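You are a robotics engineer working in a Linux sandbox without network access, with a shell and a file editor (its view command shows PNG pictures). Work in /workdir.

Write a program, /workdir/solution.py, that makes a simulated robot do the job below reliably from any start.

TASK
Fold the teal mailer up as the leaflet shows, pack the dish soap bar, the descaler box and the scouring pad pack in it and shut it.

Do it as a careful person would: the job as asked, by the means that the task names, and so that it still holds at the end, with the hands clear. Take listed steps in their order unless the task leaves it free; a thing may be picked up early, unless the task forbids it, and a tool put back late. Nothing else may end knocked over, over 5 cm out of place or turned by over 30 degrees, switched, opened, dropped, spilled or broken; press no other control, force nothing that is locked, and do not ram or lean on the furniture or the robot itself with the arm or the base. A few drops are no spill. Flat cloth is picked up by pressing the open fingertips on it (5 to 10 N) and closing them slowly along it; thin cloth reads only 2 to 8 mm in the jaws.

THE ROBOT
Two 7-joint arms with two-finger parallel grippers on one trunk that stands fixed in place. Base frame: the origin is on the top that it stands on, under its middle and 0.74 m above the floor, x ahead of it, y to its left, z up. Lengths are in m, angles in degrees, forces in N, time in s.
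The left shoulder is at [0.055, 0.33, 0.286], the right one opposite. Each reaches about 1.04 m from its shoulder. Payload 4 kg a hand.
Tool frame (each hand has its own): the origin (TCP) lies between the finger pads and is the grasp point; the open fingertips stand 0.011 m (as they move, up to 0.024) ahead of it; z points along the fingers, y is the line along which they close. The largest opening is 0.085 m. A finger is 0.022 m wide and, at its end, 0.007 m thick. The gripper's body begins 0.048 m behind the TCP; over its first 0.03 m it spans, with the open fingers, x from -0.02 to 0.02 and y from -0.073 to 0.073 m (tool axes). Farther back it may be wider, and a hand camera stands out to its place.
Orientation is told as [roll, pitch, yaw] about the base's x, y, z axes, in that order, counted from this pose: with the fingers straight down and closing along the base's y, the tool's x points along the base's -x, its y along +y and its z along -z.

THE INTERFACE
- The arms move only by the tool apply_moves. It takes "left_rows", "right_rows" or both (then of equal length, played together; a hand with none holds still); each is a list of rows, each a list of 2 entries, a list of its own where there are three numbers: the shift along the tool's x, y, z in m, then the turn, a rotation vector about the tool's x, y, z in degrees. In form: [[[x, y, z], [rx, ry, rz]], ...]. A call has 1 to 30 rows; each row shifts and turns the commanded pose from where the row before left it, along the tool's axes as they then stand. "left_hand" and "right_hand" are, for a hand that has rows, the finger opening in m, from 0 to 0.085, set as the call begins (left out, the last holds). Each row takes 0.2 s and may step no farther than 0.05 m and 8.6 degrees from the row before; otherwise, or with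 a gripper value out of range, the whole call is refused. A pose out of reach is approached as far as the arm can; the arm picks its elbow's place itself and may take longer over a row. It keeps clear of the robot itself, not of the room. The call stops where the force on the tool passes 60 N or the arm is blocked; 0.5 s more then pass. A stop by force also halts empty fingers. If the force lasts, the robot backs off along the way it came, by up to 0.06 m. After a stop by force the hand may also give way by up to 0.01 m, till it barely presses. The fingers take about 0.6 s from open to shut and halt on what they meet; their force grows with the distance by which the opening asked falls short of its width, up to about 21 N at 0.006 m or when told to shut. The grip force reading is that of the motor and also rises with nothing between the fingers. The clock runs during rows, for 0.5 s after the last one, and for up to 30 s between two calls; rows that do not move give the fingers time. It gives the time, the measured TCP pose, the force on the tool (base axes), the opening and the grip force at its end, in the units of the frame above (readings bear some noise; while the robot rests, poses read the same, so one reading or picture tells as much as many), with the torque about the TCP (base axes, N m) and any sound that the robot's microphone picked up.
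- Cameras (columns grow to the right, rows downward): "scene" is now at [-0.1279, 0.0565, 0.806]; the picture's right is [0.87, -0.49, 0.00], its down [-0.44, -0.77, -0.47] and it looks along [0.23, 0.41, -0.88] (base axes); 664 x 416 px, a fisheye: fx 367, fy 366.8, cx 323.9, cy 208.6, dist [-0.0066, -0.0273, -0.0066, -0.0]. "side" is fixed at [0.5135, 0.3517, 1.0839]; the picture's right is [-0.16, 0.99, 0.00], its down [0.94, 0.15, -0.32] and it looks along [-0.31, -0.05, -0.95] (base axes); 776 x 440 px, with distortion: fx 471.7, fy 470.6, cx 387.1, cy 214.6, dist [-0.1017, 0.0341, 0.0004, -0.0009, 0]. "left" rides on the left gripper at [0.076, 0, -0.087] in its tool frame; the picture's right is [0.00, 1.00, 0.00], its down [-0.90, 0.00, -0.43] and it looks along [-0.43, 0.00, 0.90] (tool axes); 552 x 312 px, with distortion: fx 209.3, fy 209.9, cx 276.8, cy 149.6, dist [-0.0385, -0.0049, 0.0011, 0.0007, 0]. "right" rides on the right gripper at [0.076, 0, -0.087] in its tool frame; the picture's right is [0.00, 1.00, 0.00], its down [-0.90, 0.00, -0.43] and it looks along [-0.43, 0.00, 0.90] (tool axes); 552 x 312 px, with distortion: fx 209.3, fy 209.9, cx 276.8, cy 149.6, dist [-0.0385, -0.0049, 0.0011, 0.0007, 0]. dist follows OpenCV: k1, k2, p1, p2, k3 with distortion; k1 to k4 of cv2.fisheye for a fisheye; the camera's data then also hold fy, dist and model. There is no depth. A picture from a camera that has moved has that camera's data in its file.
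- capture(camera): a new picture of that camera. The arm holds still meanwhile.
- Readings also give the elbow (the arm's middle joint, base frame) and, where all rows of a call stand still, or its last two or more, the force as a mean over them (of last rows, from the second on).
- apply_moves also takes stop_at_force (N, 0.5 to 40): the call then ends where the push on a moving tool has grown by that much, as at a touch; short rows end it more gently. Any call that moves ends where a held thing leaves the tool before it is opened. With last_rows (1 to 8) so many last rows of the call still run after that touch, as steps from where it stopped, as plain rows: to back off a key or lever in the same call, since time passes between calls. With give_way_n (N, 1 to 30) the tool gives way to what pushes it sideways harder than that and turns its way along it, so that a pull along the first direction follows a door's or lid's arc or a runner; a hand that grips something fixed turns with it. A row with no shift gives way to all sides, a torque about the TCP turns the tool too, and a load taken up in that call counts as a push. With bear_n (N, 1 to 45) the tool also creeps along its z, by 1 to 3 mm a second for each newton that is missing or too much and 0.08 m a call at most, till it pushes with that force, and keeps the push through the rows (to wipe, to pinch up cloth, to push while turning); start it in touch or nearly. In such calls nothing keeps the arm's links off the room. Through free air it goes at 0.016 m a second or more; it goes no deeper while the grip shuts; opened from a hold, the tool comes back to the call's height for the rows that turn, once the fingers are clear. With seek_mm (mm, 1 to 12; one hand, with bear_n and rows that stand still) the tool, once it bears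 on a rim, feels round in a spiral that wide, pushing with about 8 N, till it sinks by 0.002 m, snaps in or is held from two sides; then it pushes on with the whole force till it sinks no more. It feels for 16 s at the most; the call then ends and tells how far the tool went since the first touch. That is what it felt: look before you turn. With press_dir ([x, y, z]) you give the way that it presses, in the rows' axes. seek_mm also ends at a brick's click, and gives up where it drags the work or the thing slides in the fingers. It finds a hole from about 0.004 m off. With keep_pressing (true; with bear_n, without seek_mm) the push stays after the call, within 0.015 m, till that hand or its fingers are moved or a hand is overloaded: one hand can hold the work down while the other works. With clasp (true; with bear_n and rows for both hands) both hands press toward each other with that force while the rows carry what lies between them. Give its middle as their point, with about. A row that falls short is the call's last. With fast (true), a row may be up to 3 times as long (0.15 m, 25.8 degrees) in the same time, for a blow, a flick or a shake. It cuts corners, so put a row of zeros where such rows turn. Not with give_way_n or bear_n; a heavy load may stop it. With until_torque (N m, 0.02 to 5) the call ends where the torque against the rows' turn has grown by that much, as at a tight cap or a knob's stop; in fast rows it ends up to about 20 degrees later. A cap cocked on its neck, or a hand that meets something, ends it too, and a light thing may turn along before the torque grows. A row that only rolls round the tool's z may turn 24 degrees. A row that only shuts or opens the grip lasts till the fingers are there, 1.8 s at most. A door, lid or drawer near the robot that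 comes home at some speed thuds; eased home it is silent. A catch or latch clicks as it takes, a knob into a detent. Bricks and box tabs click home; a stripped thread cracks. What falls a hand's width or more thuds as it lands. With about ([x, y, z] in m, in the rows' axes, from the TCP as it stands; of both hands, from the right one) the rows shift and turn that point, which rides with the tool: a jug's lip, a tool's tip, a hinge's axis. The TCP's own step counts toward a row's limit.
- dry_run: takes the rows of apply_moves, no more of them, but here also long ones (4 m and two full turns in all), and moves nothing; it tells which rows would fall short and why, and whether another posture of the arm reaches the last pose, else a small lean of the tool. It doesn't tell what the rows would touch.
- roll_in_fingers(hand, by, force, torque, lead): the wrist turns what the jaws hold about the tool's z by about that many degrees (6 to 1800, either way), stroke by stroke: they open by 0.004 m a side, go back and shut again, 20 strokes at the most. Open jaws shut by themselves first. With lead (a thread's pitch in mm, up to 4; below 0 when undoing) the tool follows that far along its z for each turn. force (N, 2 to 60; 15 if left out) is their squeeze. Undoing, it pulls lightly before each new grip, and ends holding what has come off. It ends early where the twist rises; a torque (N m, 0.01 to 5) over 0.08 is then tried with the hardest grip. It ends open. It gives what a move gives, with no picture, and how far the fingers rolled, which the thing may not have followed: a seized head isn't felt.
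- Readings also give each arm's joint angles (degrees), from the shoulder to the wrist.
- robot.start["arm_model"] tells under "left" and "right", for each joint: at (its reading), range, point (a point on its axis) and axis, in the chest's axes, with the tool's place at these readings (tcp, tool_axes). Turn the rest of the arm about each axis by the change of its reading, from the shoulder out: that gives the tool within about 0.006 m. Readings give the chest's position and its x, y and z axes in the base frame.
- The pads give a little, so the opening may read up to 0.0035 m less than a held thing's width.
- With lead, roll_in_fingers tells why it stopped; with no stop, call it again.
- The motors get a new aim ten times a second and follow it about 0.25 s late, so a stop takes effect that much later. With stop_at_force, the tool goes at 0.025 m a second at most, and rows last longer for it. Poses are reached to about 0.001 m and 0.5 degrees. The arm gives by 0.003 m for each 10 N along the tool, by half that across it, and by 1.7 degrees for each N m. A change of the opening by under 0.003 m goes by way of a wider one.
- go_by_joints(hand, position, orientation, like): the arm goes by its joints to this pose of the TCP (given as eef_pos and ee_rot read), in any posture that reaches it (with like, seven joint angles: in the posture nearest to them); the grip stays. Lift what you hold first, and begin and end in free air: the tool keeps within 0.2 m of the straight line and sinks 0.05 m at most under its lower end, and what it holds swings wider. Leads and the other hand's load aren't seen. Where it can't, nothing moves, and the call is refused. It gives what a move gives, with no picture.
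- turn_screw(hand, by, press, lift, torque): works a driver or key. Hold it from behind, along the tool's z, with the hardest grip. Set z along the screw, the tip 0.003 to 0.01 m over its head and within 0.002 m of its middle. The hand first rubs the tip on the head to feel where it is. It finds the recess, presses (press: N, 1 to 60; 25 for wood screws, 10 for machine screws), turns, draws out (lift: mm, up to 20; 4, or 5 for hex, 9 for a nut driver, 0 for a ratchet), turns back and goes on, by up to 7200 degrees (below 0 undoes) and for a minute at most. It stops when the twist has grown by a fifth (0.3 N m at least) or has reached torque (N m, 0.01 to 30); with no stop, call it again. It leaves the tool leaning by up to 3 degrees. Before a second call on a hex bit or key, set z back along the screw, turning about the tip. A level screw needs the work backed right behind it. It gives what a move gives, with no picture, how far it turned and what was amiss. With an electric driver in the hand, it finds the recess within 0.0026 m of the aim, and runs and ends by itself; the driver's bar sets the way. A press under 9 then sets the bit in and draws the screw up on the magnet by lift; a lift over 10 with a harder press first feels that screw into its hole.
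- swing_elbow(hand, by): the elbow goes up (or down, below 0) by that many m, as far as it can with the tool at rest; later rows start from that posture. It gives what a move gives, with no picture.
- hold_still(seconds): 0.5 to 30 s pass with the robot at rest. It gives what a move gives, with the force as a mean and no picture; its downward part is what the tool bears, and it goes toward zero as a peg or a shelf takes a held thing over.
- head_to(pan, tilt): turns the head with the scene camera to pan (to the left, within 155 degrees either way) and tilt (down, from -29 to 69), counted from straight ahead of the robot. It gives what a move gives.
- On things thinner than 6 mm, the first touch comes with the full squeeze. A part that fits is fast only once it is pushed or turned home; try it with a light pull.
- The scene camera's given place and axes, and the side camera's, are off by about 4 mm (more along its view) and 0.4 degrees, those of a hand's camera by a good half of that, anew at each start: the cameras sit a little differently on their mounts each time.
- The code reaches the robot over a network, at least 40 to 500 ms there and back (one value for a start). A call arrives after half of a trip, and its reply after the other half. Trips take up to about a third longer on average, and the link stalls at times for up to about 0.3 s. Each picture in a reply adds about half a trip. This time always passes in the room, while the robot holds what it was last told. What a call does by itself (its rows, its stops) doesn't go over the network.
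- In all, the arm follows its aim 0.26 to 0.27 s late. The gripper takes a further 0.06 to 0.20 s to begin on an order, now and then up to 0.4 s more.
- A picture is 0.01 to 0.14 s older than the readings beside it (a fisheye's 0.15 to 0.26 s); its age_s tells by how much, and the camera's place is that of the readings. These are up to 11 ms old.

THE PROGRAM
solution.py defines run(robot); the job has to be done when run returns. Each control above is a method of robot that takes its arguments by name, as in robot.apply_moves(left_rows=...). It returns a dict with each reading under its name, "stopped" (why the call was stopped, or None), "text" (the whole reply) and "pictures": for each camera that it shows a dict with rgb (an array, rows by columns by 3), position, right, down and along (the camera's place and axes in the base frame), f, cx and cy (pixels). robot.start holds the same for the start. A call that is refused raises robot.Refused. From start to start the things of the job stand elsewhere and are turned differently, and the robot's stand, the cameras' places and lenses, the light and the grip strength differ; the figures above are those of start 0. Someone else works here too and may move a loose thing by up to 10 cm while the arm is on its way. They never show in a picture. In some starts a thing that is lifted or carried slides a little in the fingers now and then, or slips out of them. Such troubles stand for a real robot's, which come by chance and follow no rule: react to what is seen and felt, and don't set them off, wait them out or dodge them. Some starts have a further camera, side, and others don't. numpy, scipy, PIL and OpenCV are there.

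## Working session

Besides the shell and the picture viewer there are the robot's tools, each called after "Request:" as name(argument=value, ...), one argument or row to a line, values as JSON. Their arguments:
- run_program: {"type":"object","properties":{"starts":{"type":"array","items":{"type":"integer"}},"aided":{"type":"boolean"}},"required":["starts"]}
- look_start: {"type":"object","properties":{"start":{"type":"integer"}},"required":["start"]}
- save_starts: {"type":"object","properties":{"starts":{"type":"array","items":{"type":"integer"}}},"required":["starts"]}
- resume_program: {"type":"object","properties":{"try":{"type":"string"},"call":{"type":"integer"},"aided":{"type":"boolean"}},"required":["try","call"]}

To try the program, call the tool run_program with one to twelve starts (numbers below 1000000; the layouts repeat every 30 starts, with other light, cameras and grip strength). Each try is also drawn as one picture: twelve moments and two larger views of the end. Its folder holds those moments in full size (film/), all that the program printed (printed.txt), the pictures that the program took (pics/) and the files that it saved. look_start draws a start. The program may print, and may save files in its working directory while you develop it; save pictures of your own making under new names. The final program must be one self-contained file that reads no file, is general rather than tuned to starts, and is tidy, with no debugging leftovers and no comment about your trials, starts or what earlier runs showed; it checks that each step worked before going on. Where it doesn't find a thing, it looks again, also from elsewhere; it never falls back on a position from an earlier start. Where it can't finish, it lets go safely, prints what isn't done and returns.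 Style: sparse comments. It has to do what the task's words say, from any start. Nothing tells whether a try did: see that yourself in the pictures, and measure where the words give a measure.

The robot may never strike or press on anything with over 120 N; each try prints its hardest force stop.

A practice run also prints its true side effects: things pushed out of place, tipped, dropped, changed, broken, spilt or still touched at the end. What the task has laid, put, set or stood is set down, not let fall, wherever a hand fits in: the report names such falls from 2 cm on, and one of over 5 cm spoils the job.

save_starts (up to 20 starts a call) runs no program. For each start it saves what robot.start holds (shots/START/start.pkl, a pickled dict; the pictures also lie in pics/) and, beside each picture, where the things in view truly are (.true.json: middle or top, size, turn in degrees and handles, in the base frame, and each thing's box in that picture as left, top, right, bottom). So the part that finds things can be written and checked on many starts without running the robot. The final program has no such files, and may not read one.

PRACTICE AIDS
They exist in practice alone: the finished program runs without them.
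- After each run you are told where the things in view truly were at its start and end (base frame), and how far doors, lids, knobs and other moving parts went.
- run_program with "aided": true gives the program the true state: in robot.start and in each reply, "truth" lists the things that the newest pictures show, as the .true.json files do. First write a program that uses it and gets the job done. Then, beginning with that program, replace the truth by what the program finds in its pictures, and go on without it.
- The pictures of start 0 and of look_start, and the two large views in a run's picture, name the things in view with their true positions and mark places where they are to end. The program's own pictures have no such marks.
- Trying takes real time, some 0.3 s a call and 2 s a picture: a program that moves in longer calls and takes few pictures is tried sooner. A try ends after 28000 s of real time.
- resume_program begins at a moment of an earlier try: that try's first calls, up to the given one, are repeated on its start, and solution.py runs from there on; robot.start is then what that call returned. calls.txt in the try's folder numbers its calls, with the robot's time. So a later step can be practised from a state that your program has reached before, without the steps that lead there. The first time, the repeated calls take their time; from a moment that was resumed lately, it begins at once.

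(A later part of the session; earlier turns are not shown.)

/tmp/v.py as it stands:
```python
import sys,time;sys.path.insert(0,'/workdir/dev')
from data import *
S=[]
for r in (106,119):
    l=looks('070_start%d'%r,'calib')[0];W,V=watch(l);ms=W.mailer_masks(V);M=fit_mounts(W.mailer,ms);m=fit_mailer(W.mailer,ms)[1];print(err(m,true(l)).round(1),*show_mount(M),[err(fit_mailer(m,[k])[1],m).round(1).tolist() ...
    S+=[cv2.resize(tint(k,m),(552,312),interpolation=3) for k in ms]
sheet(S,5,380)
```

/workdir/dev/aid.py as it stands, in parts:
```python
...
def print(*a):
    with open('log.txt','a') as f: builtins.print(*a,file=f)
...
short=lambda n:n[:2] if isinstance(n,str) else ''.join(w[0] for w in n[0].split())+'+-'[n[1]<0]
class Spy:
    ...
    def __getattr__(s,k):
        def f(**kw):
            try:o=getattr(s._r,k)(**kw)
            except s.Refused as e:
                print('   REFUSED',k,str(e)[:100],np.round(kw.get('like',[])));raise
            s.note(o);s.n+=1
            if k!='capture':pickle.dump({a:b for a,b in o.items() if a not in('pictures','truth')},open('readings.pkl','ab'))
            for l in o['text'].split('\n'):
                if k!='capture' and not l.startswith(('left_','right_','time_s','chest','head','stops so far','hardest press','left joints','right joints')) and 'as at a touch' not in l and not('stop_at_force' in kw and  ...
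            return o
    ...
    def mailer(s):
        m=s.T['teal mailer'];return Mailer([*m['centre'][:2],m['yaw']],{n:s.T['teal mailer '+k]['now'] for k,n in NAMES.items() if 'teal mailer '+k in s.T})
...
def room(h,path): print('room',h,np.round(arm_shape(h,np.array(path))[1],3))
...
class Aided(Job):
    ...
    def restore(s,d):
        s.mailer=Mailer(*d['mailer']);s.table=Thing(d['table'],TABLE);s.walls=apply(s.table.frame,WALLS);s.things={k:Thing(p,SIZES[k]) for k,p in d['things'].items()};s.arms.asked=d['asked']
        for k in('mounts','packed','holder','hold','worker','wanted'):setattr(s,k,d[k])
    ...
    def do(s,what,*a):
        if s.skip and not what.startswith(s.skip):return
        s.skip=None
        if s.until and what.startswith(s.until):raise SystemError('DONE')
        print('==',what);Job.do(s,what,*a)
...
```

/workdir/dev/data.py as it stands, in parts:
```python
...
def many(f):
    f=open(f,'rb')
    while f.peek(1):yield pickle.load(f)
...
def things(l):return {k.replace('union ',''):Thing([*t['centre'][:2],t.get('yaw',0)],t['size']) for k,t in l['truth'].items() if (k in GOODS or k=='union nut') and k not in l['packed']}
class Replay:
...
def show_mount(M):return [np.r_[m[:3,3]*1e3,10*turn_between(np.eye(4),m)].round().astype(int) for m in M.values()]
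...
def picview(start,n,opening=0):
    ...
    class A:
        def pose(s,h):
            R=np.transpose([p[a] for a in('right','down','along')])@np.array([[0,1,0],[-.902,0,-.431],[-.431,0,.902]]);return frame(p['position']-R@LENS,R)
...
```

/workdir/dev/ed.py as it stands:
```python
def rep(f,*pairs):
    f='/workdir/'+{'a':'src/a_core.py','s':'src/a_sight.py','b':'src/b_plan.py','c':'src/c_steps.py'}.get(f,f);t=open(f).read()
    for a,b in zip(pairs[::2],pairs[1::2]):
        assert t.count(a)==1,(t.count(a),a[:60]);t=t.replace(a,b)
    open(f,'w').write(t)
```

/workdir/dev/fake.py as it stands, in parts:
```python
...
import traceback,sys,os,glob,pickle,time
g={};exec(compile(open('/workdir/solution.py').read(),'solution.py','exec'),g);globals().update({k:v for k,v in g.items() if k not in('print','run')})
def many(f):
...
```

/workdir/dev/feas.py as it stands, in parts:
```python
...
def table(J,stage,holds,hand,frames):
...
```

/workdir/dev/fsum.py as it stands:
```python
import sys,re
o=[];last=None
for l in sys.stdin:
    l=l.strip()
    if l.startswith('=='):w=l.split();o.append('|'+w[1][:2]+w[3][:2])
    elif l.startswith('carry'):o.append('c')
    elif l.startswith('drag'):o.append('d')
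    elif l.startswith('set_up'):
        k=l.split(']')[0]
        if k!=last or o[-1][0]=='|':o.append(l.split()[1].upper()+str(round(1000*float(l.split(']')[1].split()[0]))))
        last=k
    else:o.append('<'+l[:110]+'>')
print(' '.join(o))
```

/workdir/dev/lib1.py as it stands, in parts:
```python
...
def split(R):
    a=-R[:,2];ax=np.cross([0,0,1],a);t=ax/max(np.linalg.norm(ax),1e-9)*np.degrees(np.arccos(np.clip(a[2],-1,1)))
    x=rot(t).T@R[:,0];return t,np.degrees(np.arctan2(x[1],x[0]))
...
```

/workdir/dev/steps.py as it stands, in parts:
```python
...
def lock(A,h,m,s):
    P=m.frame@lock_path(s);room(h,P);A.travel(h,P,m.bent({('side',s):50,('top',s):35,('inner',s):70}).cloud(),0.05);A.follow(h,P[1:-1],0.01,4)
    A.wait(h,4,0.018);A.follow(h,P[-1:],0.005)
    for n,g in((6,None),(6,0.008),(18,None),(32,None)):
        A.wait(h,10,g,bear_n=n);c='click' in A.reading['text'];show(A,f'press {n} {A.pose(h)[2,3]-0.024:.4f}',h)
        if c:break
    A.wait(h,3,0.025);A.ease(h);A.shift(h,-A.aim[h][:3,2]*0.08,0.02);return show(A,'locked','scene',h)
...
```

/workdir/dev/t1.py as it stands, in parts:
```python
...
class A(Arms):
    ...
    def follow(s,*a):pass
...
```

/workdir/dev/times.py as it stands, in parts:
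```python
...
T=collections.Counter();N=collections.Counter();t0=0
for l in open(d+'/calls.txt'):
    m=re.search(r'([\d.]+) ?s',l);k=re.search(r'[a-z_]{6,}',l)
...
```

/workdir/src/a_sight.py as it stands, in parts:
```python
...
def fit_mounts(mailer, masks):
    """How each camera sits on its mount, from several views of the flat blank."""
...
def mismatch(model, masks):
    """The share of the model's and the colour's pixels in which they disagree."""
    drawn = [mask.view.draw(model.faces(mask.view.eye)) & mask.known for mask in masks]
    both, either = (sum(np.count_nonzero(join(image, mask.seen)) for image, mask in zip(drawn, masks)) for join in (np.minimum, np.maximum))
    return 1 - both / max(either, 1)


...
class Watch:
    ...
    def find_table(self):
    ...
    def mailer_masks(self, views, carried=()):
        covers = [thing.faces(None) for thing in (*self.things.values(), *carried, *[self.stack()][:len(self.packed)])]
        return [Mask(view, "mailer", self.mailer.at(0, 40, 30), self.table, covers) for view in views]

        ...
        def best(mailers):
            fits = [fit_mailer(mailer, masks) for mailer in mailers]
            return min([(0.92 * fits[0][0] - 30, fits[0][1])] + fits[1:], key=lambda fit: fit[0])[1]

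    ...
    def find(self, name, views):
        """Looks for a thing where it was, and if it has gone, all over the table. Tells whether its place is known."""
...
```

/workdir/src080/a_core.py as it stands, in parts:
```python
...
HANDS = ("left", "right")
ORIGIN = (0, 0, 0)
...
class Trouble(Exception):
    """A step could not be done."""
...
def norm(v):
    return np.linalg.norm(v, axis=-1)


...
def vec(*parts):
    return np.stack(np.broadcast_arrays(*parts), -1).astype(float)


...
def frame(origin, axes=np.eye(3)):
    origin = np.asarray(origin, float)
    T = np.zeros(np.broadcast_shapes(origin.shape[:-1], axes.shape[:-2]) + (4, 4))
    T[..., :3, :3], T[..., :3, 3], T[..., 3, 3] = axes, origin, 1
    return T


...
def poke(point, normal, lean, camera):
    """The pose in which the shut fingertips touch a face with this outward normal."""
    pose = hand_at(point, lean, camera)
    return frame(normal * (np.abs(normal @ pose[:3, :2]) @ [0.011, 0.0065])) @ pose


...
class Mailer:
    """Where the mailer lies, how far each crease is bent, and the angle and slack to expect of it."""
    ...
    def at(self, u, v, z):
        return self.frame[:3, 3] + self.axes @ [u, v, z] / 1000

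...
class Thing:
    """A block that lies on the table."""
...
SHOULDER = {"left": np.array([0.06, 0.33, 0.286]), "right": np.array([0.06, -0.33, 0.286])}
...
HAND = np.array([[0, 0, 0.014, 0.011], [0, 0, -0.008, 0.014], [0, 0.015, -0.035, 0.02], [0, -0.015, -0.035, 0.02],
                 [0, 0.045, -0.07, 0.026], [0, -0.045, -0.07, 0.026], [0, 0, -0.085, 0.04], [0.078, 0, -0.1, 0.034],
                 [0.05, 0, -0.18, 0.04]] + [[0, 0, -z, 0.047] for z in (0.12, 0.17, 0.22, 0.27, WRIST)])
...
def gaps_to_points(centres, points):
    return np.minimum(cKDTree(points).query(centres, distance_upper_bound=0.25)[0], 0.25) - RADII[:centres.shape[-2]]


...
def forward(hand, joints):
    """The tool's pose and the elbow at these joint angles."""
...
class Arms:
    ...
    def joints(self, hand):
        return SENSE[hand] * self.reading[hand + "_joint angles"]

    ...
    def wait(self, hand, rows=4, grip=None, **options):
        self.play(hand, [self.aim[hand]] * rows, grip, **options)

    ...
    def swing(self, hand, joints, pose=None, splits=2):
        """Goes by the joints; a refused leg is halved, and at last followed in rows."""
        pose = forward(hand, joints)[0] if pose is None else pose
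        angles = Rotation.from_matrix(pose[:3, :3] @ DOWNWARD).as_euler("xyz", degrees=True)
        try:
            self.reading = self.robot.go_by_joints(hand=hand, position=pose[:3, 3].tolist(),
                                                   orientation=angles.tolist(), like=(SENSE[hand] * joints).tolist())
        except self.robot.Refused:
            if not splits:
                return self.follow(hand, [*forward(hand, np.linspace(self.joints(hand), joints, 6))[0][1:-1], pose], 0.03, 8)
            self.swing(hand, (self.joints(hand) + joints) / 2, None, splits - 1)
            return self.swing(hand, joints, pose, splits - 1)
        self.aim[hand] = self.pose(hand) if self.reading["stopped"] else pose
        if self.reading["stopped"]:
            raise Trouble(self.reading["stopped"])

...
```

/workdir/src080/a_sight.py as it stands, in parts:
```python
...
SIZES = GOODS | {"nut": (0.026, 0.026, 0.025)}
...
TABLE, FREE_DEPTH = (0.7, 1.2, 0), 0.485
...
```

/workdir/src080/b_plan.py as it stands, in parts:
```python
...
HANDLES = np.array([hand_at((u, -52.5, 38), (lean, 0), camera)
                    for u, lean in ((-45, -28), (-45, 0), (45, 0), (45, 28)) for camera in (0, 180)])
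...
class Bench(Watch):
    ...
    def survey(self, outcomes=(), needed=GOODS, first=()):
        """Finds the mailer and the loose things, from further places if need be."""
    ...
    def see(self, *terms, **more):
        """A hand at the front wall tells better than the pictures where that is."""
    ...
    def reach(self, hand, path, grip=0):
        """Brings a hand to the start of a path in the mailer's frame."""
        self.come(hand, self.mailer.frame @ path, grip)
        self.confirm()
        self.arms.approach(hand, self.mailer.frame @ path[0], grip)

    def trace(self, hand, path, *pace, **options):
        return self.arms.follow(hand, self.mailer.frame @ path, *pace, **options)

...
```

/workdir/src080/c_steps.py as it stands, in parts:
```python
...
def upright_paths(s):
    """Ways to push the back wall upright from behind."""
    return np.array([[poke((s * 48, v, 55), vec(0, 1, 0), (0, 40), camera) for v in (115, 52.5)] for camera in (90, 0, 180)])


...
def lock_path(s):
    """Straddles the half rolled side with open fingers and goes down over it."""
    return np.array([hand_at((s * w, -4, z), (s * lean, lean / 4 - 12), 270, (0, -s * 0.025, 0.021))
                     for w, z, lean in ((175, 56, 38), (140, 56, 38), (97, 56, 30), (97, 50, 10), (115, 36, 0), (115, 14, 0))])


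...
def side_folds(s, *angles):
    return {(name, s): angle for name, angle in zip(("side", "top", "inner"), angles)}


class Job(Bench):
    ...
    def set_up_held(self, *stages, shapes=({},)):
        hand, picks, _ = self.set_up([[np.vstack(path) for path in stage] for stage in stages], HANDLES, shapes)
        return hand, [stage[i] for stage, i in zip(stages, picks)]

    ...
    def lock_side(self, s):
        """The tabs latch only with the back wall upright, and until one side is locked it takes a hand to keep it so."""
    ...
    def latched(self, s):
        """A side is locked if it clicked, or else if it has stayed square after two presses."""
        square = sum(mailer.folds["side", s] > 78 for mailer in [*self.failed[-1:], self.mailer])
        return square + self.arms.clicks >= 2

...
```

```bash
cd /workdir/dev; export OMP_NUM_THREADS=1 OPENBLAS_NUM_THREADS=1; cat > t2.py <<'E'
from data import *
o=[]
for f in sorted(glob.glob('/workdir/runs/07[1349]_*/readings.pkl')):
    C=[x.split() for x in open(f.replace('readings.pkl','calls.txt'))];G_={round(float(x[1]),1) for x in C if len(x)>3 and x[3]=='go_by_joints'}
    R=list(many(f))
    for p,r in zip(R,R[1:]):
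        go=any(round(r['time_s']+d,1) in G_ for d in(-.1,0,.1))
        for h in HANDS:
            q=np.array(r[h+'_joint angles'])
            if q[3]>138 and np.abs(q-p[h+'_joint angles']).max()>3:o.append((go,q[3],q[2],round(q[2]-p[h+'_joint angles'][2]),round(r['time_s']-p['time_s'],1),h[0],f.split('/')[-2][-3:]))
print(len(o),sum(x[0] for x in o))
for g in(1,0):print(*sorted([x[1:] for x in o if x[0]==g])[::-1][:22],sep='\n');print()
E
python3 t2.py; cat aid.py | head -70
```

```text
408 152
(144.2, -1.5, 0, 1.7, 'l', 't92')
(143.3, -1.4, 12, 1.6, 'r', '123')
(142.6, -0.1, -4, 2.6, 'r', '129')
(142.5, 61.9, 42, 2.7, 'r', '100')
(142.0, 5.9, 4, 1.7, 'l', '114')
(142.0, -2.4, -2, 1.6, 'l', '140')
(141.9, -13.9, 14, 1.8, 'r', '123')
(141.8, 0.4, -15, 2.4, 'l', '104')
(141.7, 0.7, 0, 2.0, 'l', '107')
(141.7, -1.3, 8, 2.0, 'l', 't98')
(141.7, -2.3, -2, 2.7, 'l', '140')
(141.6, -1.4, 0, 2.8, 'l', '131')
(141.6, -3.5, -2, 1.9, 'l', '108')
(141.5, 9.1, -1, 2.4, 'l', '108')
(141.5, 4.7, -2, 2.2, 'l', '108')
(141.5, 2.3, -1, 2.2, 'l', '131')
(141.5, 1.2, 4, 1.8, 'l', '145')
(141.4, 18.3, 11, 2.6, 'r', '102')
(141.4, 13.1, 10, 2.3, 'l', '149')
(141.4, 6.8, -2, 2.7, 'l', '108')
(141.4, 2.1, -3, 2.3, 'l', '108')
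(141.4, -1.7, 6, 2.0, 'l', '136')

(145.4, -85.9, 0, 1.4, 'r', '107')
(145.0, -12.4, -2, 1.4, 'l', 't92')
(145.0, -85.9, -75, 3.3, 'r', '107')
(144.9, -11.5, -5, 1.7, 'l', '124')
(144.7, -11.8, -13, 4.3, 'l', 't92')
(144.0, 3.6, 0, 1.2, 'r', '129')
(144.0, -34.6, -4, 1.4, 'l', '140')
(143.8, -2.0, -6, 1.6, 'r', '140')
(143.7, -10.9, 7, 2.5, 'r', '107')
(143.7, -40.7, -39, 4.1, 'l', 't92')
(143.6, -7.9, -3, 1.8, 'l', '106')
(143.5, 6.0, 8, 2.0, 'r', 't96')
(143.4, 10.1, 3, 1.9, 'l', '129')
(143.4, -7.4, -3, 1.8, 'l', '136')
(143.3, -6.8, 1, 0.8, 'l', '106')
(143.2, 51.9, 9, 1.8, 'l', '129')
(143.1, -6.3, 1, 0.9, 'l', '136')
(143.0, -1.0, -3, 2.2, 'l', '125')
(142.8, 8.5, -1, 1.1, 'l', '129')
(142.7, -2.8, -2, 4.3, 'r', '104')
(142.7, -12.8, -6, 2.0, 'l', '131')
(142.6, 16.7, 7, 1.9, 'l', '145')



import builtins, time, pickle
np.set_printoptions(suppress=True,legacy='1.25')
def print(*a):
    with open('log.txt','a') as f: builtins.print(*a,file=f)
NAMES={'front wall':'front','back wall':'back','lid':'lid','tuck flap':'tuck'}
for s_,w_ in((1,'right'),(-1,'left')):
    for a_,b_ in(('front ear',)*2,('back ear',)*2,('lid wing','wing'),('outer wall','side'),('wall top','top'),('inner wall','inner')): NAMES[w_+' '+a_]=(b_,s_)
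short=lambda n:n[:2] if isinstance(n,str) else ''.join(w[0] for w in n[0].split())+'+-'[n[1]<0]
class Spy:
    def __init__(s,r):
        s._r=r;s.start=r.start;s.Refused=r.Refused;s.T={};s.fresh=set();s.note(r.start);s.n=0;pickle.dump({a:b for a,b in r.start.items() if a!='pictures'},open('start.pkl','wb'))
    def note(s,o):
        t=o.get('truth') or [];t=t['things'] if isinstance(t,dict) else t
        s.fresh={x['name'] for x in t};s.T.update({x['name']:x for x in t})
    def __getattr__(s,k):
        def f(**kw):
            try:o=getattr(s._r,k)(**kw)
            except s.Refused as e:
                print('   REFUSED',k,str(e)[:100],np.round(kw.get('like',[])));raise
            s.note(o);s.n+=1
            if k!='capture':pickle.dump({a:b for a,b in o.items() if a not in('pictures','truth')},open('readings.pkl','ab'))
            for l in o['text'].split('\n'):
                if k!='capture' and not l.startswith(('left_','right_','time_s','chest','head','stops so far','hardest press','left joints','right joints')) and 'as at a touch' not in l and not('stop_at_force' in kw and l.startswith('stopped')):print('   >>',l[:150])
            return o
        return f
    def mailer(s):
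        m=s.T['teal mailer'];return Mailer([*m['centre'][:2],m['yaw']],{n:s.T['teal mailer '+k]['now'] for k,n in NAMES.items() if 'teal mailer '+k in s.T})
def show(A,tag,*cams):
    r=A.robot;fresh=set(r.fresh)
    for c in cams: r.capture(camera=c);fresh|=r.fresh
    if 'teal mailer' not in r.T: return print(tag,A.reading['time_s'])
    pickle.dump(r.T,open('truth.pkl','ab'));m=r.mailer();t=r.T['teal mailer'];f=lambda h:','.join(f'{x:.1f}' for x in m.axes.T@A.force(h))
    now={short(n):round(m.folds[n]) for k,n in NAMES.items() if 'teal mailer '+k in r.T}
    ch=' '.join(f'{k}={v}' for k,v in now.items() if abs(v-show.old.get(k,0))>1)
    show.old.update({k:v for k,v in now.items() if abs(v-show.old.get(k,0))>1})
    print(tag,f"#{r.n} t{A.reading['time_s']:.0f} L{f('left')} R{f('right')} M{m.place[0]*1e3:.0f},{m.place[1]*1e3:.0f},{m.place[2]:.0f}"+(f" tilt{t['tilt']}" if t['tilt'] else ''),ch)
    return m
show.old={}
def joints(A,h): print(h,np.round(A.joints(h)),np.round(posture(h,A.pose(h)[None])[0]))
def room(h,path): print('room',h,np.round(arm_shape(h,np.array(path))[1],3))
def guard(f):
    def run(robot):
        try:f(Aided(Spy(robot)))
        except Exception as e:
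            import traceback;print('DONE') if isinstance(e,SystemError) else print(repr(e),[(x.name,x.lineno) for x in traceback.extract_tb(e.__traceback__)][1:])
    return run
def truth_things(r):return {k.replace('union ',''):Thing([*t['centre'][:2],t.get('yaw',0)],t['size']) for k,t in r.T.items() if k in GOODS or k=='union nut'}
def off(m,t):return np.r_[(m.place-t.place)[:2]@t.frame[:2,:2]*1e3,wrap(m.place[2]-t.place[2])]
def record(s,tag,views,**more):
    if s.fake:return
    V=[dict(camera=v.camera,picture=dict(v.picture,rgb=cv2.imencode('.png',v.picture['rgb'])[1]),reading=v.reading) for v in views]
    pickle.dump(dict(tag=tag,n=s.robot.n,doing=s.doing,views=V,truth=s.robot.T,**more,**s.state()),open('looks.pkl','ab'))
class Aided(Job):
    skip=until=None
    def __init__(s,r):
        Job.__init__(s,r);s.fake=type(r._r).__name__=='Fake'
    def state(s):
        return dict(mailer=(s.mailer.place,s.mailer.folds,s.mailer.expected),mounts=s.mounts,table=s.table.place,things={k:t.place for k,t in s.things.items()},packed=list(s.packed),holder=s.holder,hold=s.hold,worker=s.worker,wanted=s.wanted,asked=dict(s.arms.asked))
    def restore(s,d):
        s.mailer=Mailer(*d['mailer']);s.table=Thing(d['table'],TABLE);s.walls=apply(s.table.frame,WALLS);s.things={k:Thing(p,SIZES[k]) for k,p in d['things'].items()};s.arms.asked=d['asked']
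        for k in('mounts','packed','holder','hold','worker','wanted'):setattr(s,k,d[k])
    def note(s,tag,*cams):
        fake(s.arms,s.mailer);return show(s.arms,tag,*cams[:bool(s.robot.T)])
    def view(s,c):
        if s.fake:return View(c,s.robot._r.picture(c),np.eye(4),hiding_spheres(s.arms,c))
        v=Job.view(s,c);v.reading={a:b for a,b in s.arms.reading.items() if a not in('pictures','truth','text')};return v
    def see(s,outcomes=(),views=None,carried=()):
        if s.fake:return
```

```bash
cd /workdir/dev; export OMP_NUM_THREADS=1 OPENBLAS_NUM_THREADS=1; python3 - <<'E'
from ed import rep
rep('a','''        gaps = [self.gaps(hand, centres, points), room[..., None] + 0.06] + [gaps_to_points(part, points) for part in (centres, *fingers)]
''','''        unfolded = 2 * norm(centres[..., len(HAND) - 1, :] - SHOULDER[hand]) - 0.465  # a fully folded arm throws its elbow aside
        gaps = [self.gaps(hand, centres, points), vec(room + 0.06, unfolded)] + [gaps_to_points(part, points) for part in (centres, *fingers)]
''','''        for a, b in zip([start, *best[1]], [*best[1], end]):
''','''        self.barred.append((hand, path[0]))  # till the arm has got there
        for a, b in zip([start, *best[1]], [*best[1], end]):
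''','''        self.follow(hand, [entry] * 2, 0.025)
''','''        self.follow(hand, [entry] * 2, 0.025)
        self.barred.pop()
''','''near a pose at which this arm has fallen short."""''','''near a pose that this arm has failed at."""''')
rep('c','''def side_path(s, turn):
''','''def lid_paths(s, far):
    """Ways to push the standing lid back by an upper corner."""
    return np.array([[poke((s * 62, v, 150), vec(0, -1, 0), (s * aside, -38), camera) for v in (5, far)]
                     for aside in (30, 0) for camera in (270, 90 - 90 * s)])


def side_path(s, turn):
''','''    def roll_side(self, s):
''','''    def lean_lid_back(self, s):
        hand, ((path,),) = self.set_up_held(lid_paths(s, min(70 + 15 * len(self.failed), 110))[:, None])
        self.reach(hand, path)
        self.trace(hand, path, 0.008)
        self.arms.wait(hand, 10)
        self.trace(hand, path[:1])

    def roll_side(self, s):
''','''        arms, lock, uprights = self.arms, lock_path(s), upright_paths(s)
''','''        arms, lock, uprights = self.arms, lock_path(s), upright_paths(s)
        if not is_rolled(s, self.mailer.folds):
            self.roll_side(s)
            raise Trouble("the side had to be rolled again")
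''','''def side_folds(s, *angles):
    return {(name, s): angle for name, angle in zip(("side", "top", "inner"), angles)}
''','''def side_folds(s, *angles):
    return {(name, s): angle for name, angle in zip(("side", "top", "inner"), angles)}


def is_rolled(s, folds):
    return folds["side", s] > 30 and folds["top", s] + folds["inner", s] > 60


def wings_stand_clear(folds):
    """A rising side catches on the wing of a lid that leans forward."""
    return folds["back"] + folds["lid"] < 94
''','''        self.trace(hand, lock[1:-1], 0.01, 4)
        arms.wait(hand, 4, 0.018)
        clicks = arms.clicks
        self.trace(hand, lock[-1:], 0.005)
''','''        if not self.trace(hand, lock[1:-1], 0.01, 4, stop_at_force=20):
            raise Trouble("the fingers do not get astride the side")
        arms.wait(hand, 4, 0.018)
        clicks = arms.clicks
        self.trace(hand, lock[-1:], 0.005, stop_at_force=25)
''','''            flat, rolled, locked = side_folds(s, 0, 0, 0), side_folds(s, 50, 35, 60), side_folds(s, 90, 82, 97)
''','''            flat, bent, stood, rolled, locked = (side_folds(s, *angles) for angles in SIDE_STAGES)
''','''            self.do("rolling a side", lambda: self.roll_side(s), lambda folds: folds["side", s] > 30,
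                    rolled, side_folds(s, 0, 0, 45), flat)
            self.do("locking a side", lambda: self.lock_side(s), lambda folds: self.latched(s), locked, rolled)
''','''            if not wings_stand_clear(self.mailer.folds):
                self.do("leaning the lid back", lambda: self.lean_lid_back(s), wings_stand_clear, {"back": 86, "lid": 2}, {"back": 89, "lid": 12})
            self.do("rolling a side", lambda: self.roll_side(s), lambda folds: is_rolled(s, folds), rolled, stood, bent, flat)
            self.do("locking a side", lambda: self.lock_side(s), lambda folds: self.latched(s), locked, rolled)
''','''HOVER = frame([0, 0, -0.08])
''','''HOVER = frame([0, 0, -0.08])
SIDE_STAGES = (0, 0, 0), (0, 0, 45), (50, 10, 25), (50, 35, 60), (90, 82, 97)
''')
E
sed -n 70,140p aid.py; cat mk fin fk e30.py; sed -n 360,372p ../runs/080_start165/calls.txt | tr '\n' ';'
```

```text
        if s.fake:return
        views=views or s.views_of(s.mailer.cloud(above=-1));record(s,'see',views,outcomes=outcomes)
        Job.see(s,outcomes,views,carried);m=s.mailer;tag='  see '+''.join(v.camera[0] for v in views)+' %.2f'%mismatch(m,s.mailer_masks(views,carried))
        if outcomes:tag=tag[1:]+' {'+' '.join('%s=%.0f'%(short(k),m.folds[k]) for k in outcomes[0])+'}'
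        if 'teal mailer' in s.robot.T:show(s.arms,tag+' e%.0f,%.0f,%.0f'%tuple(off(m,s.robot.mailer())))
        else:print(tag,'#%d t%.0f M%.0f,%.0f,%.0f'%(s.robot.n,s.arms.reading['time_s'],*m.place*[1e3,1e3,1]))
    def find(s,name,views):
        if s.fake:
            if name not in s.things:s.packed.append(name)
            return name in s.things
        last=s.things.get(name)
        if len(views)==2 and name==s.wanted:record(s,'thing',views,name=name)
        ok=Job.find(s,name,views);t=truth_things(s.robot).get(name)
        if not ok:print('lost',name)
        elif not last or norm(off(s.things[name],last)[:2])>15:print('found',name[:3],*np.round(s.things[name].place*[1e3,1e3,1]).astype(int),'e%.0f'%norm(off(s.things[name],t)[:2]) if t else '')
        return ok
    def see_held(s,hand,name,hold):
        if s.fake:return hold,None
        h,g=Job.see_held(s,hand,name,hold);print('held %.1f'%(1e3*(h-hold)[0,3]),np.round(1e3*apply(np.linalg.inv(g.frame),[s.robot.T[name]['centre']])[0],1) if name in s.robot.T else '');return h,g
    def mailer_masks(s,views,carried=()):
        if len(views)==10:record(s,'calib',views)
        return Job.mailer_masks(s,views,carried)
    def calibrate(s):
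        Job.calibrate(s)
        if s.fake:s.mounts=dict.fromkeys(CAMERAS,np.eye(4))
    def find_table(s):
        n=truth_things(s.robot).get('nut')
        if n:n=n.place[:2];d=unit([1,-1 if min(abs(n[0]-x) for x in(.31,.36,.41))>.002 else 0]);t=Thing([*(n-d*.275-np.array([-d[1],d[0]])*.235),heading(d)],TABLE)
        if s.fake:s.table=t;s.walls=apply(t.frame,WALLS);s.mailer=s.robot.mailer();s.things=truth_things(s.robot);return
        Job.find_table(s);print('table',np.round(off(s.table,t),1) if n is not None else s.table.place)
    def do(s,what,*a):
        if s.skip and not what.startswith(s.skip):return
        s.skip=None
        if s.until and what.startswith(s.until):raise SystemError('DONE')
        print('==',what);Job.do(s,what,*a)
    def awkwardness(s,k):
        c=0 if s.skip else Job.awkwardness(s,k);print(round(c));return c
    def drag(s,place):
        p=s.mailer.place;Job.drag(s,place)
        if s.fake:s.mailer=s.mailer.moved(p+(place-p)*min(.95,.075/norm(place-p)))
        print('drag',np.round(place,3),np.round(s.mailer.place,3))
    def move_aside(s,name):
        Job.move_aside(s,name);print('aside',name[:2],*np.round(s.things[name].place*[100,100,1]).astype(int))
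    def rake(s,name):
        Job.rake(s,name);t=s.things[name]
        if s.fake:
            tip=apply(s.arms.aim[s.worker],[[0,0,TIP]])[0];w=(tip-t.place)*[1,1,0];L=lying(t.place)[:3,:3];w=w+unit(w)*(np.abs(unit(w)@L)@t.size/2+.007);s.things[name]=Thing(t.place+w,t.size)
        print('rake',s.worker[0])
    def set_up(s,*a,**k):
        t=time.time();r=Job.set_up(s,*a,**k);h,way,hold=r;T=s.mailer.frame
        print('set_up',h[0],*np.round(s.mailer.place*[1e3,1e3,1]).astype(int),way,min(round(s.arm_along(h,T@p[i])[1].min(),3) for p,i in zip(a[0],way)),None if hold is None else (np.round(hold[:3,3]*1e3),np.round(-hold[:2,2],2),round(heading(hold[:,0]))),round(time.time()-t,1),'s');return r
    def carry(s,h,hold,places):
        print('carry',h,len(places),np.round(places[-1],3));Job.carry(s,h,hold,places)
def fake(A,m):
    if type(A.robot._r).__name__=='Fake':
        A.robot._r.r['truth']=[dict(name='teal mailer',centre=[*m.place[:2],0],yaw=m.place[2],tilt=0)]+[dict(name='teal mailer '+k,now=m.folds[n]) for k,n in NAMES.items()]
def seed(A,folds):
    for k,n in NAMES.items():
        if n in folds: A.robot.T.setdefault('teal mailer '+k,dict(name='teal mailer '+k,now=folds[n]))
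#!/bin/bash
cd /workdir; cat src/*.py dev/aid.py dev/$1.py > solution.py
#!/bin/bash
cd /workdir; cat src/*.py | grep -v '^ *self\.note(' > solution.py; python -m py_compile solution.py; grep -c note solution.py; wc -l solution.py
#!/bin/bash
# dev/fk "a,b" "c,d" [filter]
cd /workdir; F=${3:-"python3 /workdir/dev/fsum.py"}
python3 dev/fake.py s "($1,)" "$F" > /tmp/f1.txt 2>&1 &
python3 dev/fake.py s "($2,)" "$F" > /tmp/f2.txt 2>&1; wait; cat /tmp/f1.txt /tmp/f2.txt
@guard
def run(J):
    if J.manages(J.work):print('DONE',J.arms.reading['time_s'])
    else:J.free_hands();print('NOT DONE')
360 705.4 s go_by_joints;361 707.7 s go_by_joints;362 708.9 s apply_moves;363 709.1 s capture;364 709.5 s capture;365 715.8 s apply_moves;366 717.5 s apply_moves;367 719.5 s apply_moves;368 721.3 s apply_moves;369 722.8 s apply_moves;370 724.5 s apply_moves;371 725.7 s apply_moves;372 727.0 s apply_moves;
```

```bash
cd /workdir/dev; export OMP_NUM_THREADS=1 OPENBLAS_NUM_THREADS=1; grep capture ../runs/080_start165/calls.txt | awk '$1>320 && $1<400{printf "%s ",$1}'; echo; cat > t1.py <<'E'
from data import *
import base64,os
P=sorted(glob.glob('/workdir/runs/080_start165/pics/*.png'))
P=[int(p.split('/')[-1][:-4].split('_')[0]) for p in P];P=sorted(p for p in P if p)
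C=[int(x.split()[0]) for x in open('/workdir/runs/080_start165/calls.txt') if 'capture' in x];print(len(P),len(C),[(p,c) for p,c in zip(P,C) if 385<p<440],P[:20])
W=Job.__new__(Job);W.table=Thing((.035,0,0),TABLE);W.things={};W.packed=[];W.mailer=Mailer(ORIGIN)
W.view=lambda c:picview(165,P[1]);W.find_table();print(W.table.place)
V=[picview(165,n) for n in P[6:16]];print([v.camera for v in V])
W.see(views=V[:1]);M=W.mailer_masks(V);print([round(mismatch(W.mailer,[m]),2) for m in M]);mounts=fit_mounts(W.mailer,M);print(show_mount(mounts))
for n in SIZES:W.find(n,V)
print({k:t.place for k,t in W.things.items()})
m=Mailer([.288,-.3385,270.7]).bent({'front':90},0).bent({'back':88},5).bent({'lid':2.7,'tuck':-9}|side_folds(-1,90,82,97))
for s in(1,-1):m=m.bent({('front ear',s):88,('back ear',s):88})
d=dict(mailer=(m.place,m.folds,m.expected),mounts=mounts,table=W.table.place,things={k:t.place for k,t in W.things.items()},packed=[],holder='left',hold=None,worker='right',wanted=None,asked={'left':0,'right':0})
open('e99.py','w').write('''@guard
def run(J):
    import base64
    J.restore(pickle.loads(base64.b64decode(%r)));A=J.arms;s=1
    J.hold=min(HANDLES,key=lambda h:np.abs(J.mailer.frame@h-A.pose('left')).sum())
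    J.survey();print(J.mailer.folds['back'],J.mailer.folds['lid'])
    flat, bent, stood, rolled, locked = (side_folds(s, *angles) for angles in SIDE_STAGES)
    J.do("leaning the lid back", lambda: J.lean_lid_back(s), wings_stand_clear, {"back": 86, "lid": 2}, {"back": 89, "lid": 12})
    J.do("rolling a side", lambda: J.roll_side(s), lambda folds: is_rolled(s, folds), rolled, stood, bent, flat)
    J.do("locking a side", lambda: J.lock_side(s), lambda folds: J.latched(s), locked, rolled)
    J.do("creasing the tuck", J.open_lid, lambda folds: folds["lid"] < -35 and folds["tuck"] > 50,{"lid": -57, "tuck": 70}, {"lid": -20, "tuck": 30}, {"lid": 4, "tuck": -8})
    print("END")
'''%base64.b64encode(pickle.dumps(d)))
E
python3 t1.py; (time timeout 500 ./fk 3 15) 2>&1 | cut -c1-600 | tail -20
```

```text
331 332 333 343 344 352 353 358 363 364 383 384 397 398 399 
210 210 [(388, 352), (389, 353), (394, 358), (399, 363), (400, 364), (420, 383), (421, 384), (434, 397), (435, 398), (436, 399)] [2, 19, 20, 21, 22, 23, 24, 25, 26, 33, 39, 47, 53, 58, 65, 66, 67, 68, 69, 70]
[ 0.0330298  -0.11396367 -0.09751763]
['scene', 'left', 'right', 'left', 'left', 'left', 'right', 'right', 'right', 'scene']
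    ~~~^^^^^^^
  File "solution.py", line 1765, in work
    self.take_stock()
    ~~~~~~~~~~~~~~~^^
  File "solution.py", line 992, in take_stock
    self.manages(self.find_table)
    ~~~~~~~~~~~~^^^^^^^^^^^^^^^^^
  File "solution.py", line 894, in manages
    act(*args)
    ~~~^^^^^^^
  File "solution.py", line 758, in find_table
    view = self.view("scene")
  File "solution.py", line 735, in view
    picture = self.robot.capture(camera=camera)["pictures"][camera]
              ~~~~~~~~~~~~~~~~~~~~~~~~~~~~~~~~~^^^^^^^^^^^^
KeyError: 'pictures'

real	0m0.427s
user	0m0.702s
sys	0m0.091s
Traceback (most recent call last):
  File "/workdir/dev/t1.py", line 9, in <module>
    W.see(views=V[:1]);M=W.mailer_masks(V);print([round(mismatch(W.mailer,[m]),2) for m in M]);mounts=fit_mounts(W.mailer,M);print(show_mount(mounts))
    ~~~~~^^^^^^^^^^^^^
  File "src", line 1021, in see
AttributeError: 'Job' object has no attribute 'holder'
```

```bash
cd /workdir/dev; export OMP_NUM_THREADS=1 OPENBLAS_NUM_THREADS=1; ./mk e30; (time timeout 520 ./fk 3 15) 2>&1 | cut -c1-600 | tail -12; sed -i 's/W.packed=\[\];/W.packed=[];W.holder=None;/' t1.py; python3 t1.py && ./mk e99
```

```text
3 |rafr d R24 |raba c R18 <74> <87> |foea c L23 |rosi c L32 |losi L87 |foea R23 |rosi R41 |losi c R33 |crtu R73 |fowi c L62 |fowi c R32 |padi L82 |pade R99 |pasc L80 |shli c L27 <DONE 0.0>
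47.7 s
15 |rafr d R29 |raba c R18 <89> <125> |foea c R23 |rosi c c L27 |losi L87 |foea R23 |rosi R41 |losi c R26 |crtu c R80 |fowi c L41 |fowi c R43 |padi R62 |pade L13 <packing the descaler box: no free way for the left arm> |pasc L14 |shli c R30 <DONE 0.0>
50.5 s

real	0m50.885s
user	1m31.882s
sys	0m5.672s
210 210 [(388, 352), (389, 353), (394, 358), (399, 363), (400, 364), (420, 383), (421, 384), (434, 397), (435, 398), (436, 399)] [2, 19, 20, 21, 22, 23, 24, 25, 26, 33, 39, 47, 53, 58, 65, 66, 67, 68, 69, 70]
[ 0.0330298  -0.11396367 -0.09751763]
['scene', 'left', 'right', 'left', 'left', 'left', 'right', 'right', 'right', 'scene']
[0.15, 0.11, 0.06, 0.09, 0.06, 0.09, 0.15, 0.04, 0.04, 0.15]
[array([-2,  3, -7,  4,  0,  3]), array([-4,  3,  1, -2, -1,  2]), array([ 1,  5,  3,  0, -1, -2])]
{'dish soap bar': array([  0.17230734,   0.29417561, 161.69052842]), 'descaler box': array([0.30900925, 0.23410386, 5.79750484]), 'scouring pad pack': array([ 0.18630154,  0.00751429, 15.18515216]), 'nut': array([  0.31229145,   0.12430026, 171.91268749])}
```

```bash
cd /workdir/dev; grep -n "solution" fake.py | cut -c1-200; sed -i "s#open('/workdir/solution.py')#open(os.environ.get('SOL','/workdir/solution.py'))#; s#open('solution.py')#open(os.environ.get('SOL','solution.py'))#" fake.py; head -3 fake.py | cut -c1-200; tail -22 fake.py | cut -c1-220
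```

```text
3:g={};exec(compile(open('/workdir/solution.py').read(),'solution.py','exec'),g);globals().update({k:v for k,v in g.items() if k not in('print','run')})
# kinematic stand-in: python3 dev/fake.py RUN [end]   (state at that run's beginning, or end)
import traceback,sys,os,glob,pickle,time
g={};exec(compile(open(os.environ.get('SOL','/workdir/solution.py')).read(),'solution.py','exec'),g);globals().update({k:v for k,v in g.items() if k not in('print','run')})
                T=T@frame(a,rot(b));s.put(h,T,s.r[h+'_joint angles'])
            if h+'_hand' in k:s.r[h+'_gripper_width']=max(k[h+'_hand'],.003 if 'grip_card' in st else .046 if 'take' in st and 'come' not in st else 0)
            if h+'_rows' in k:s.r[h+'_wrist_force']=[0,0,k.get('bear_n',0)]
        return dict(s.r,stopped='as much as was asked' if touch else None,text='time_s click' if k.get('bear_n')==18 else 'time_s')
    def go_by_joints(s,hand,position,orientation,like):
        s.put(hand,frame(position,Rotation.from_euler('xyz',orientation,degrees=True).as_matrix()@DOWNWARD),like);return dict(s.r)
    def picture(s,c):
        T=frame(s.r[c+'_eef_pos'],Rotation.from_euler('xyz',s.r[c+'_ee_rot'],degrees=True).as_matrix()@DOWNWARD) if c in HANDS else frame([0,0,.8],DOWNWARD);R=T[:3,:3]
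        return dict(rgb=np.full((312,552,3),50,np.uint8),position=apply(T,[LENS])[0],right=R@[0,1,0],down=R@[-.903,0,-.43],along=R@[-.43,0,.903],f=209,fy=209,cx=276,cy=150,dist=[-.04,0,0,0,0],model='x')
    def __getattr__(s,k): return lambda **kw:dict(s.r)
if __name__=='__main__':
    D='/tmp/fk%d'%os.getpid();os.makedirs(D);os.chdir(D);t=time.time()
    if sys.argv[1]=='s':
        sys.path.insert(0,'/workdir/dev');import cam
        for N in eval(sys.argv[2]):
            n=N%30;os.system('rm -f *');T=cam.truth((n+30)%60) if n%30<10 else {};T.update(cam.truth(n));T.setdefault('union nut',dict(centre=[.31,.42 if n==0 else .32,.01],size=[.028,.028,.025]));r=cam.start(n);r['n']=N
            g['run'](Fake(r,T));print(N,end=' ',flush=True);os.system("grep -v ' #[0-9]* t' log.txt | cut -c1-200"+(' | '+sys.argv[3] if len(sys.argv)>3 else ''))
    else:
        d=glob.glob('/workdir/runs/%03d_*'%int(sys.argv[1]))[0];end=len(sys.argv)>2;os.system('rm -f *')
        g['run'](Fake(many(d+'/readings.pkl')[-1] if end else many(d+'/start.pkl')[0],many(d+'/truth.pkl')[-end]))
        os.system("grep -v ' #[0-9]* t' log.txt | cut -c1-200")
    print(round(time.time()-t,1),'s')
```

```bash
cd /workdir; export OMP_NUM_THREADS=1 OPENBLAS_NUM_THREADS=1; cat src/*.py dev/aid.py dev/e30.py > /tmp/new.py; cat src080/*.py dev/aid.py dev/e30.py > /tmp/old.py; for v in new old; do (SOL=/tmp/$v.py nohup python3 dev/fake.py s "range(30)" "python3 /workdir/dev/fsum.py" > /tmp/fk_$v.txt 2>&1 &) ; done; tail -5 solution.py | cut -c1-100
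```

```text
    J.do("leaning the lid back", lambda: J.lean_lid_back(s), wings_stand_clear, {"back": 86, "lid": 
    J.do("rolling a side", lambda: J.roll_side(s), lambda folds: is_rolled(s, folds), rolled, stood,
    J.do("locking a side", lambda: J.lock_side(s), lambda folds: J.latched(s), locked, rolled)
    J.do("creasing the tuck", J.open_lid, lambda folds: folds["lid"] < -35 and folds["tuck"] > 50,{"
    print("END")
```

Request:
resume_program(
  try="080_start165",
  call=364,
  aided=true,
)

```text
start 165: the program ran to its end; ended at 1077 s after 197 calls; force stops 0; side effects: sink parcel front is still touched; picture: runs/081_start165/film.png
truly, at the start (base frame, m): teal mailer middle [0.228, -0.289, 0.002], turned 69.0 degrees; dish soap bar middle [0.17, 0.286, 0.009], turned -18.0 degrees; teal mailer inside top [0.224, -0.288, 0.003], turned 69.0 degrees; descaler box middle [0.308, 0.231, 0.008], turned -173.0 degrees; scouring pad pack middle [0.186, 0.004, 0.008], turned 14.0 degrees; union nut middle [0.31, 0.12, 0.013], turned 92.0 degrees; teal mailer front wall middle [0.311, -0.321, 0.002], turned to -0.0 degrees (shut 90.0, open 0.0); teal mailer right front ear middle [0.35, -0.215, 0.002], turned to -0.0 degrees (shut 90.0, open 0.0); teal mailer right outer wall middle [0.274, -0.168, 0.002], turned to -0.0 degrees (shut 90.0, open 0.0); teal mailer left front ear middle [0.269, -0.427, 0.002], turned to -0.0 degrees (shut 90.0, open 0.0); teal mailer right wall top middle [0.289, -0.131, 0.002], turned to 0.0 degrees (shut 90.0, open 0.0); teal mailer right inner wall middle [0.303, -0.094, 0.002], turned to 0.0 degrees (shut 90.0, open 0.0); teal mailer left outer wall middle [0.181, -0.411, 0.002], turned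 to -0.0 degrees (shut 90.0, open 0.0); teal mailer back wall middle [0.145, -0.257, 0.002], turned to -0.0 degrees (shut 90.0, open 0.0); teal mailer right back ear middle [0.187, -0.152, 0.002], turned to 0.0 degrees (shut 90.0, open 0.0); teal mailer left wall top middle [0.167, -0.448, 0.002], turned to 0.0 degrees (shut 90.0, open 0.0)
truly, at the end (base frame, m): teal mailer middle [0.294, -0.194, 0.002], turned 79.0 degrees; dish soap bar middle [0.17, 0.286, 0.009], turned -18.0 degrees; teal mailer inside top [0.29, -0.193, 0.003], turned 79.0 degrees; descaler box middle [0.308, 0.231, 0.008], turned -173.0 degrees; scouring pad pack middle [0.186, 0.004, 0.008], turned 14.0 degrees; teal mailer front wall middle [0.346, -0.204, 0.038], turned to 89.9 degrees (shut 90.0, open 0.0); teal mailer left front ear middle [0.306, -0.288, 0.037], turned to 89.5 degrees (shut 90.0, open 0.0); teal mailer left wall top middle [0.277, -0.282, 0.075], turned to 84.2 degrees (shut 90.0, open 0.0); teal mailer left inner wall middle [0.278, -0.279, 0.04], turned to 95.2 degrees (shut 90.0, open 0.0); teal mailer left outer wall middle [0.277, -0.286, 0.039], turned to 89.6 degrees (shut 90.0, open 0.0); teal mailer left back ear middle [0.245, -0.276, 0.039], turned to 89.4 degrees (shut 90.0, open 0.0); teal mailer back wall middle [0.239, -0.183, 0.038], turned to 84.9 degrees (shut 90.0, open 0.0); teal mailer right front ear middle [0.34, -0.111, 0.037], turned to 89.5 degrees (shut 90.0, open 0.0); teal mailer right inner wall middle [0.31, -0.109, 0.04], turned to 96.0 degrees (shut 90.0, open 0.0); teal mailer right wall top middle [0.311, -0.105, 0.075], turned to 83.4 degrees (shut 90.0, open 0.0); teal mailer right outer wall middle [0.312, -0.102, 0.038], turned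 to 89.6 degrees (shut 90.0, open 0.0)
truly, parts that move: teal mailer front wall turns from 90 (shut) to 0 (open) degrees: -0 at the start, -0 to 148.5 on the way, 89.9 at the end; teal mailer right front ear turns from 90 (shut) to 0 (open) degrees: -0 at the start, -32.3 to 156.6 on the way, 89.5 at the end; teal mailer right outer wall turns from 90 (shut) to 0 (open) degrees: -0 at the start, -1.1 to 90 on the way, 89.6 at the end; teal mailer left front ear turns from 90 (shut) to 0 (open) degrees: -0 at the start, -32.3 to 157.8 on the way, 89.5 at the end; teal mailer right wall top turns from 90 (shut) to 0 (open) degrees: 0 at the start, 0 to 87.5 on the way, 83.4 at the end; teal mailer right inner wall turns from 90 (shut) to 0 (open) degrees: 0 at the start, 0 to 102.3 on the way, 96 at the end; teal mailer left outer wall turns from 90 (shut) to 0 (open) degrees: -0 at the start, -6.2 to 90.4 on the way, 89.6 at the end; teal mailer back wall turns from 90 (shut) to 0 (open) degrees: -0 at the start, -0 to 145 on the way, 84.9 at the end
```

```bash
cd /workdir; cut -c1-170 runs/081_start165/log.txt | grep -v "^  see\|^carry" | head -40; for v in new old; do echo $v; grep -c DONE /tmp/fk_$v.txt; grep -o "^[0-9]* |\|<[a-zA-CE-Z][^>]*>" /tmp/fk_$v.txt | tr '\n' ' ' | sed 's/[0-9]* | \([0-9]* | \)*/\n&/g' | cut -c1-400; echo; done
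```

```text
93.75708248580189 6.321967504210442
== leaning the lid back
set_up r 292 -389 -89 [0] 0.045 (array([-56., -52.,  59.]), array([-0.47, -0.  ]), 0) 54.5 s
 see sr 0.03 {ba=85 li=6} e1,-0,0 #42 t780 L0.0,0.3,0.1 R0.1,0.3,-0.1 M292,-391,-89 ba=82 li=9
== rolling a side
set_up l 292 -292 79 [0] 0.025 (array([-56., -52.,  59.]), array([-0.47, -0.  ]), 180) 69.6 s
tilted #83 t862 L-0.2,-0.5,0.6 R0.5,-0.4,-0.4 M291,-296,79 tilt7 
lifted #87 t869 L1.5,0.2,-0.4 R-0.8,-1.2,0.0 M292,-296,79 s+=39 t+=8 i+=7
stood #90 t874 L0.6,-0.1,-0.1 R-0.7,0.3,-0.4 M291,-296,79 fe+=89 s+=88 t+=4 i+=3
rolled #93 t882 L-5.3,2.0,10.3 R3.5,-1.1,-2.8 M292,-294,79 t+=88 i+=77
 see slr 0.04 {s+=53 t+=47 i+=45} e2,-0,0 #101 t891 L0.1,-0.0,-0.1 R0.1,-0.2,-0.6 M291,-296,79 fe+=87 be+=86 t+=50 i+=42
== locking a side
set_up l 317 -169 55 [1, 0] 0.02 (array([-45., -52.,  62.]), array([-0., -0.]), 180) 49.2 s
g19.7 z17.5 #152 t996 L-2.2,-0.6,6.2 R3.9,-0.1,0.0 M318,-169,55 fe+=89 be+=89 t+=78 i+=92
g9.6 z15.7 #154 t999 L1.7,0.2,5.5 R-1.6,-1.2,0.5 M317,-170,55 s+=90 i+=102
g9.6 z14.4 #155 t1002 L0.7,-0.2,5.7 R-1.5,-1.2,0.5 M317,-170,55 
   >> heard: click, click
g9.6 z6.7 #156 t1005 L1.2,0.2,15.3 R-0.0,-0.9,0.4 M317,-170,55 t+=83 i+=97
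 see slr 0.03 {s+=95 t+=82 i+=97} e2,0,0 #166 t1016 L0.2,0.1,0.0 R0.2,0.0,0.2 M317,-170,55 
== creasing the tuck
set_up l 293 -193 79 [4] 0.035 (array([-45., -52.,  62.]), array([-0., -0.]), 180) 19.4 s
 see slr 0.04 {li=-57 tu=70} e1,-0,0 #197 t1076 L-0.1,-0.0,0.4 R0.1,-0.4,-0.2 M294,-194,79 ba=85 li=-57 tu=73
END
new
25

0 | 1 | <rake r> <aside de 18 24 3> 
2 | 3 | 4 | 5 | <aside di 24 -5 300> 
6 | 7 | 8 | <aside de 45 25 270> 
9 | 10 | <folding the ears in: no free way for the right arm> 
11 | <packing the dish soap bar: the fingers did not get hold of the dish soap bar> <packing the dish soap bar: the fingers did not get hold of the dish soap bar> <packing the dish soap bar: the fingers did not get hold of the dish soap bar> <packing the dish soap bar: the fingers did not get hold of the dish soap bar> <packing the dish soap bar: the fingers did not get hold of the dish soap bar> 
12 | 13 | <aside di 18 10 300> 
14 | <packing the scouring pad pack: the fingers did not get hold of the scouring pad pack> <packing the scouring pad pack: the fingers did not get hold of the scouring pad pack> <packing the scouring pad pack: the fingers did not get hold of the scouring pad pack> <packing the scouring pad pack: the fingers did not get hold of the scouring pad pack> <packing the scouring pad pack: the fingers did
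15 | <packing the descaler box: no free way for the left arm> 
16 | <aside di 36 37 270> <folding the ears in: no free way for the right arm> 
17 | 18 | 19 | <rake l> <aside di 2 22 93> <rake l> <aside di 2 18 93> <rake l> <aside di 2 23 93> <rake l> <aside di 2 18 93> <rake l> <aside di 2 23 93> 
20 | <aside de 30 -20 300> 
21 | <rake l> <aside sc 11 -11 -87> 
22 | <rake r> <aside di 23 34 45> 
23 | 24 | <rake l> <aside di -1 53 107> 

old
25

0 | 1 | <rake r> <aside de 18 24 3> 
2 | 3 | 4 | 5 | <aside di 24 -5 300> 
6 | 7 | 8 | <aside de 45 25 270> 
9 | 10 | <folding the ears in: no free way for the right arm> 
11 | <packing the dish soap bar: the fingers did not get hold of the dish soap bar> <packing the dish soap bar: the fingers did not get hold of the dish soap bar> <packing the dish soap bar: the fingers did not get hold of the dish soap bar> <packing the dish soap bar: the fingers did not get hold of the dish soap bar> <packing the dish soap bar: the fingers did not get hold of the dish soap bar> 
12 | 13 | <aside di 18 10 300> 
14 | <packing the scouring pad pack: the fingers did not get hold of the scouring pad pack> <packing the scouring pad pack: the fingers did not get hold of the scouring pad pack> <packing the scouring pad pack: the fingers did not get hold of the scouring pad pack> <packing the scouring pad pack: the fingers did not get hold of the scouring pad pack> <packing the scouring pad pack: the fingers did
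15 | <packing the descaler box: no free way for the left arm> 
16 | <aside di 36 37 270> <folding the ears in: no free way for the right arm> 
17 | 18 | 19 | <rake l> <aside di 2 22 93> <rake l> <aside di 2 18 93> <rake l> <aside di 2 23 93> <rake l> <aside di 2 18 93> <rake l> <aside di 2 23 93> 
20 | <aside de 30 -20 300> 
21 | <rake l> <aside sc 11 -11 -87> 
22 | <rake r> <aside di 23 34 45> 
23 | 24 | <rake l> <aside di -1 53 107> 
```

```bash
cd /workdir; dev/fin
```

```text
0
1832 solution.py
```

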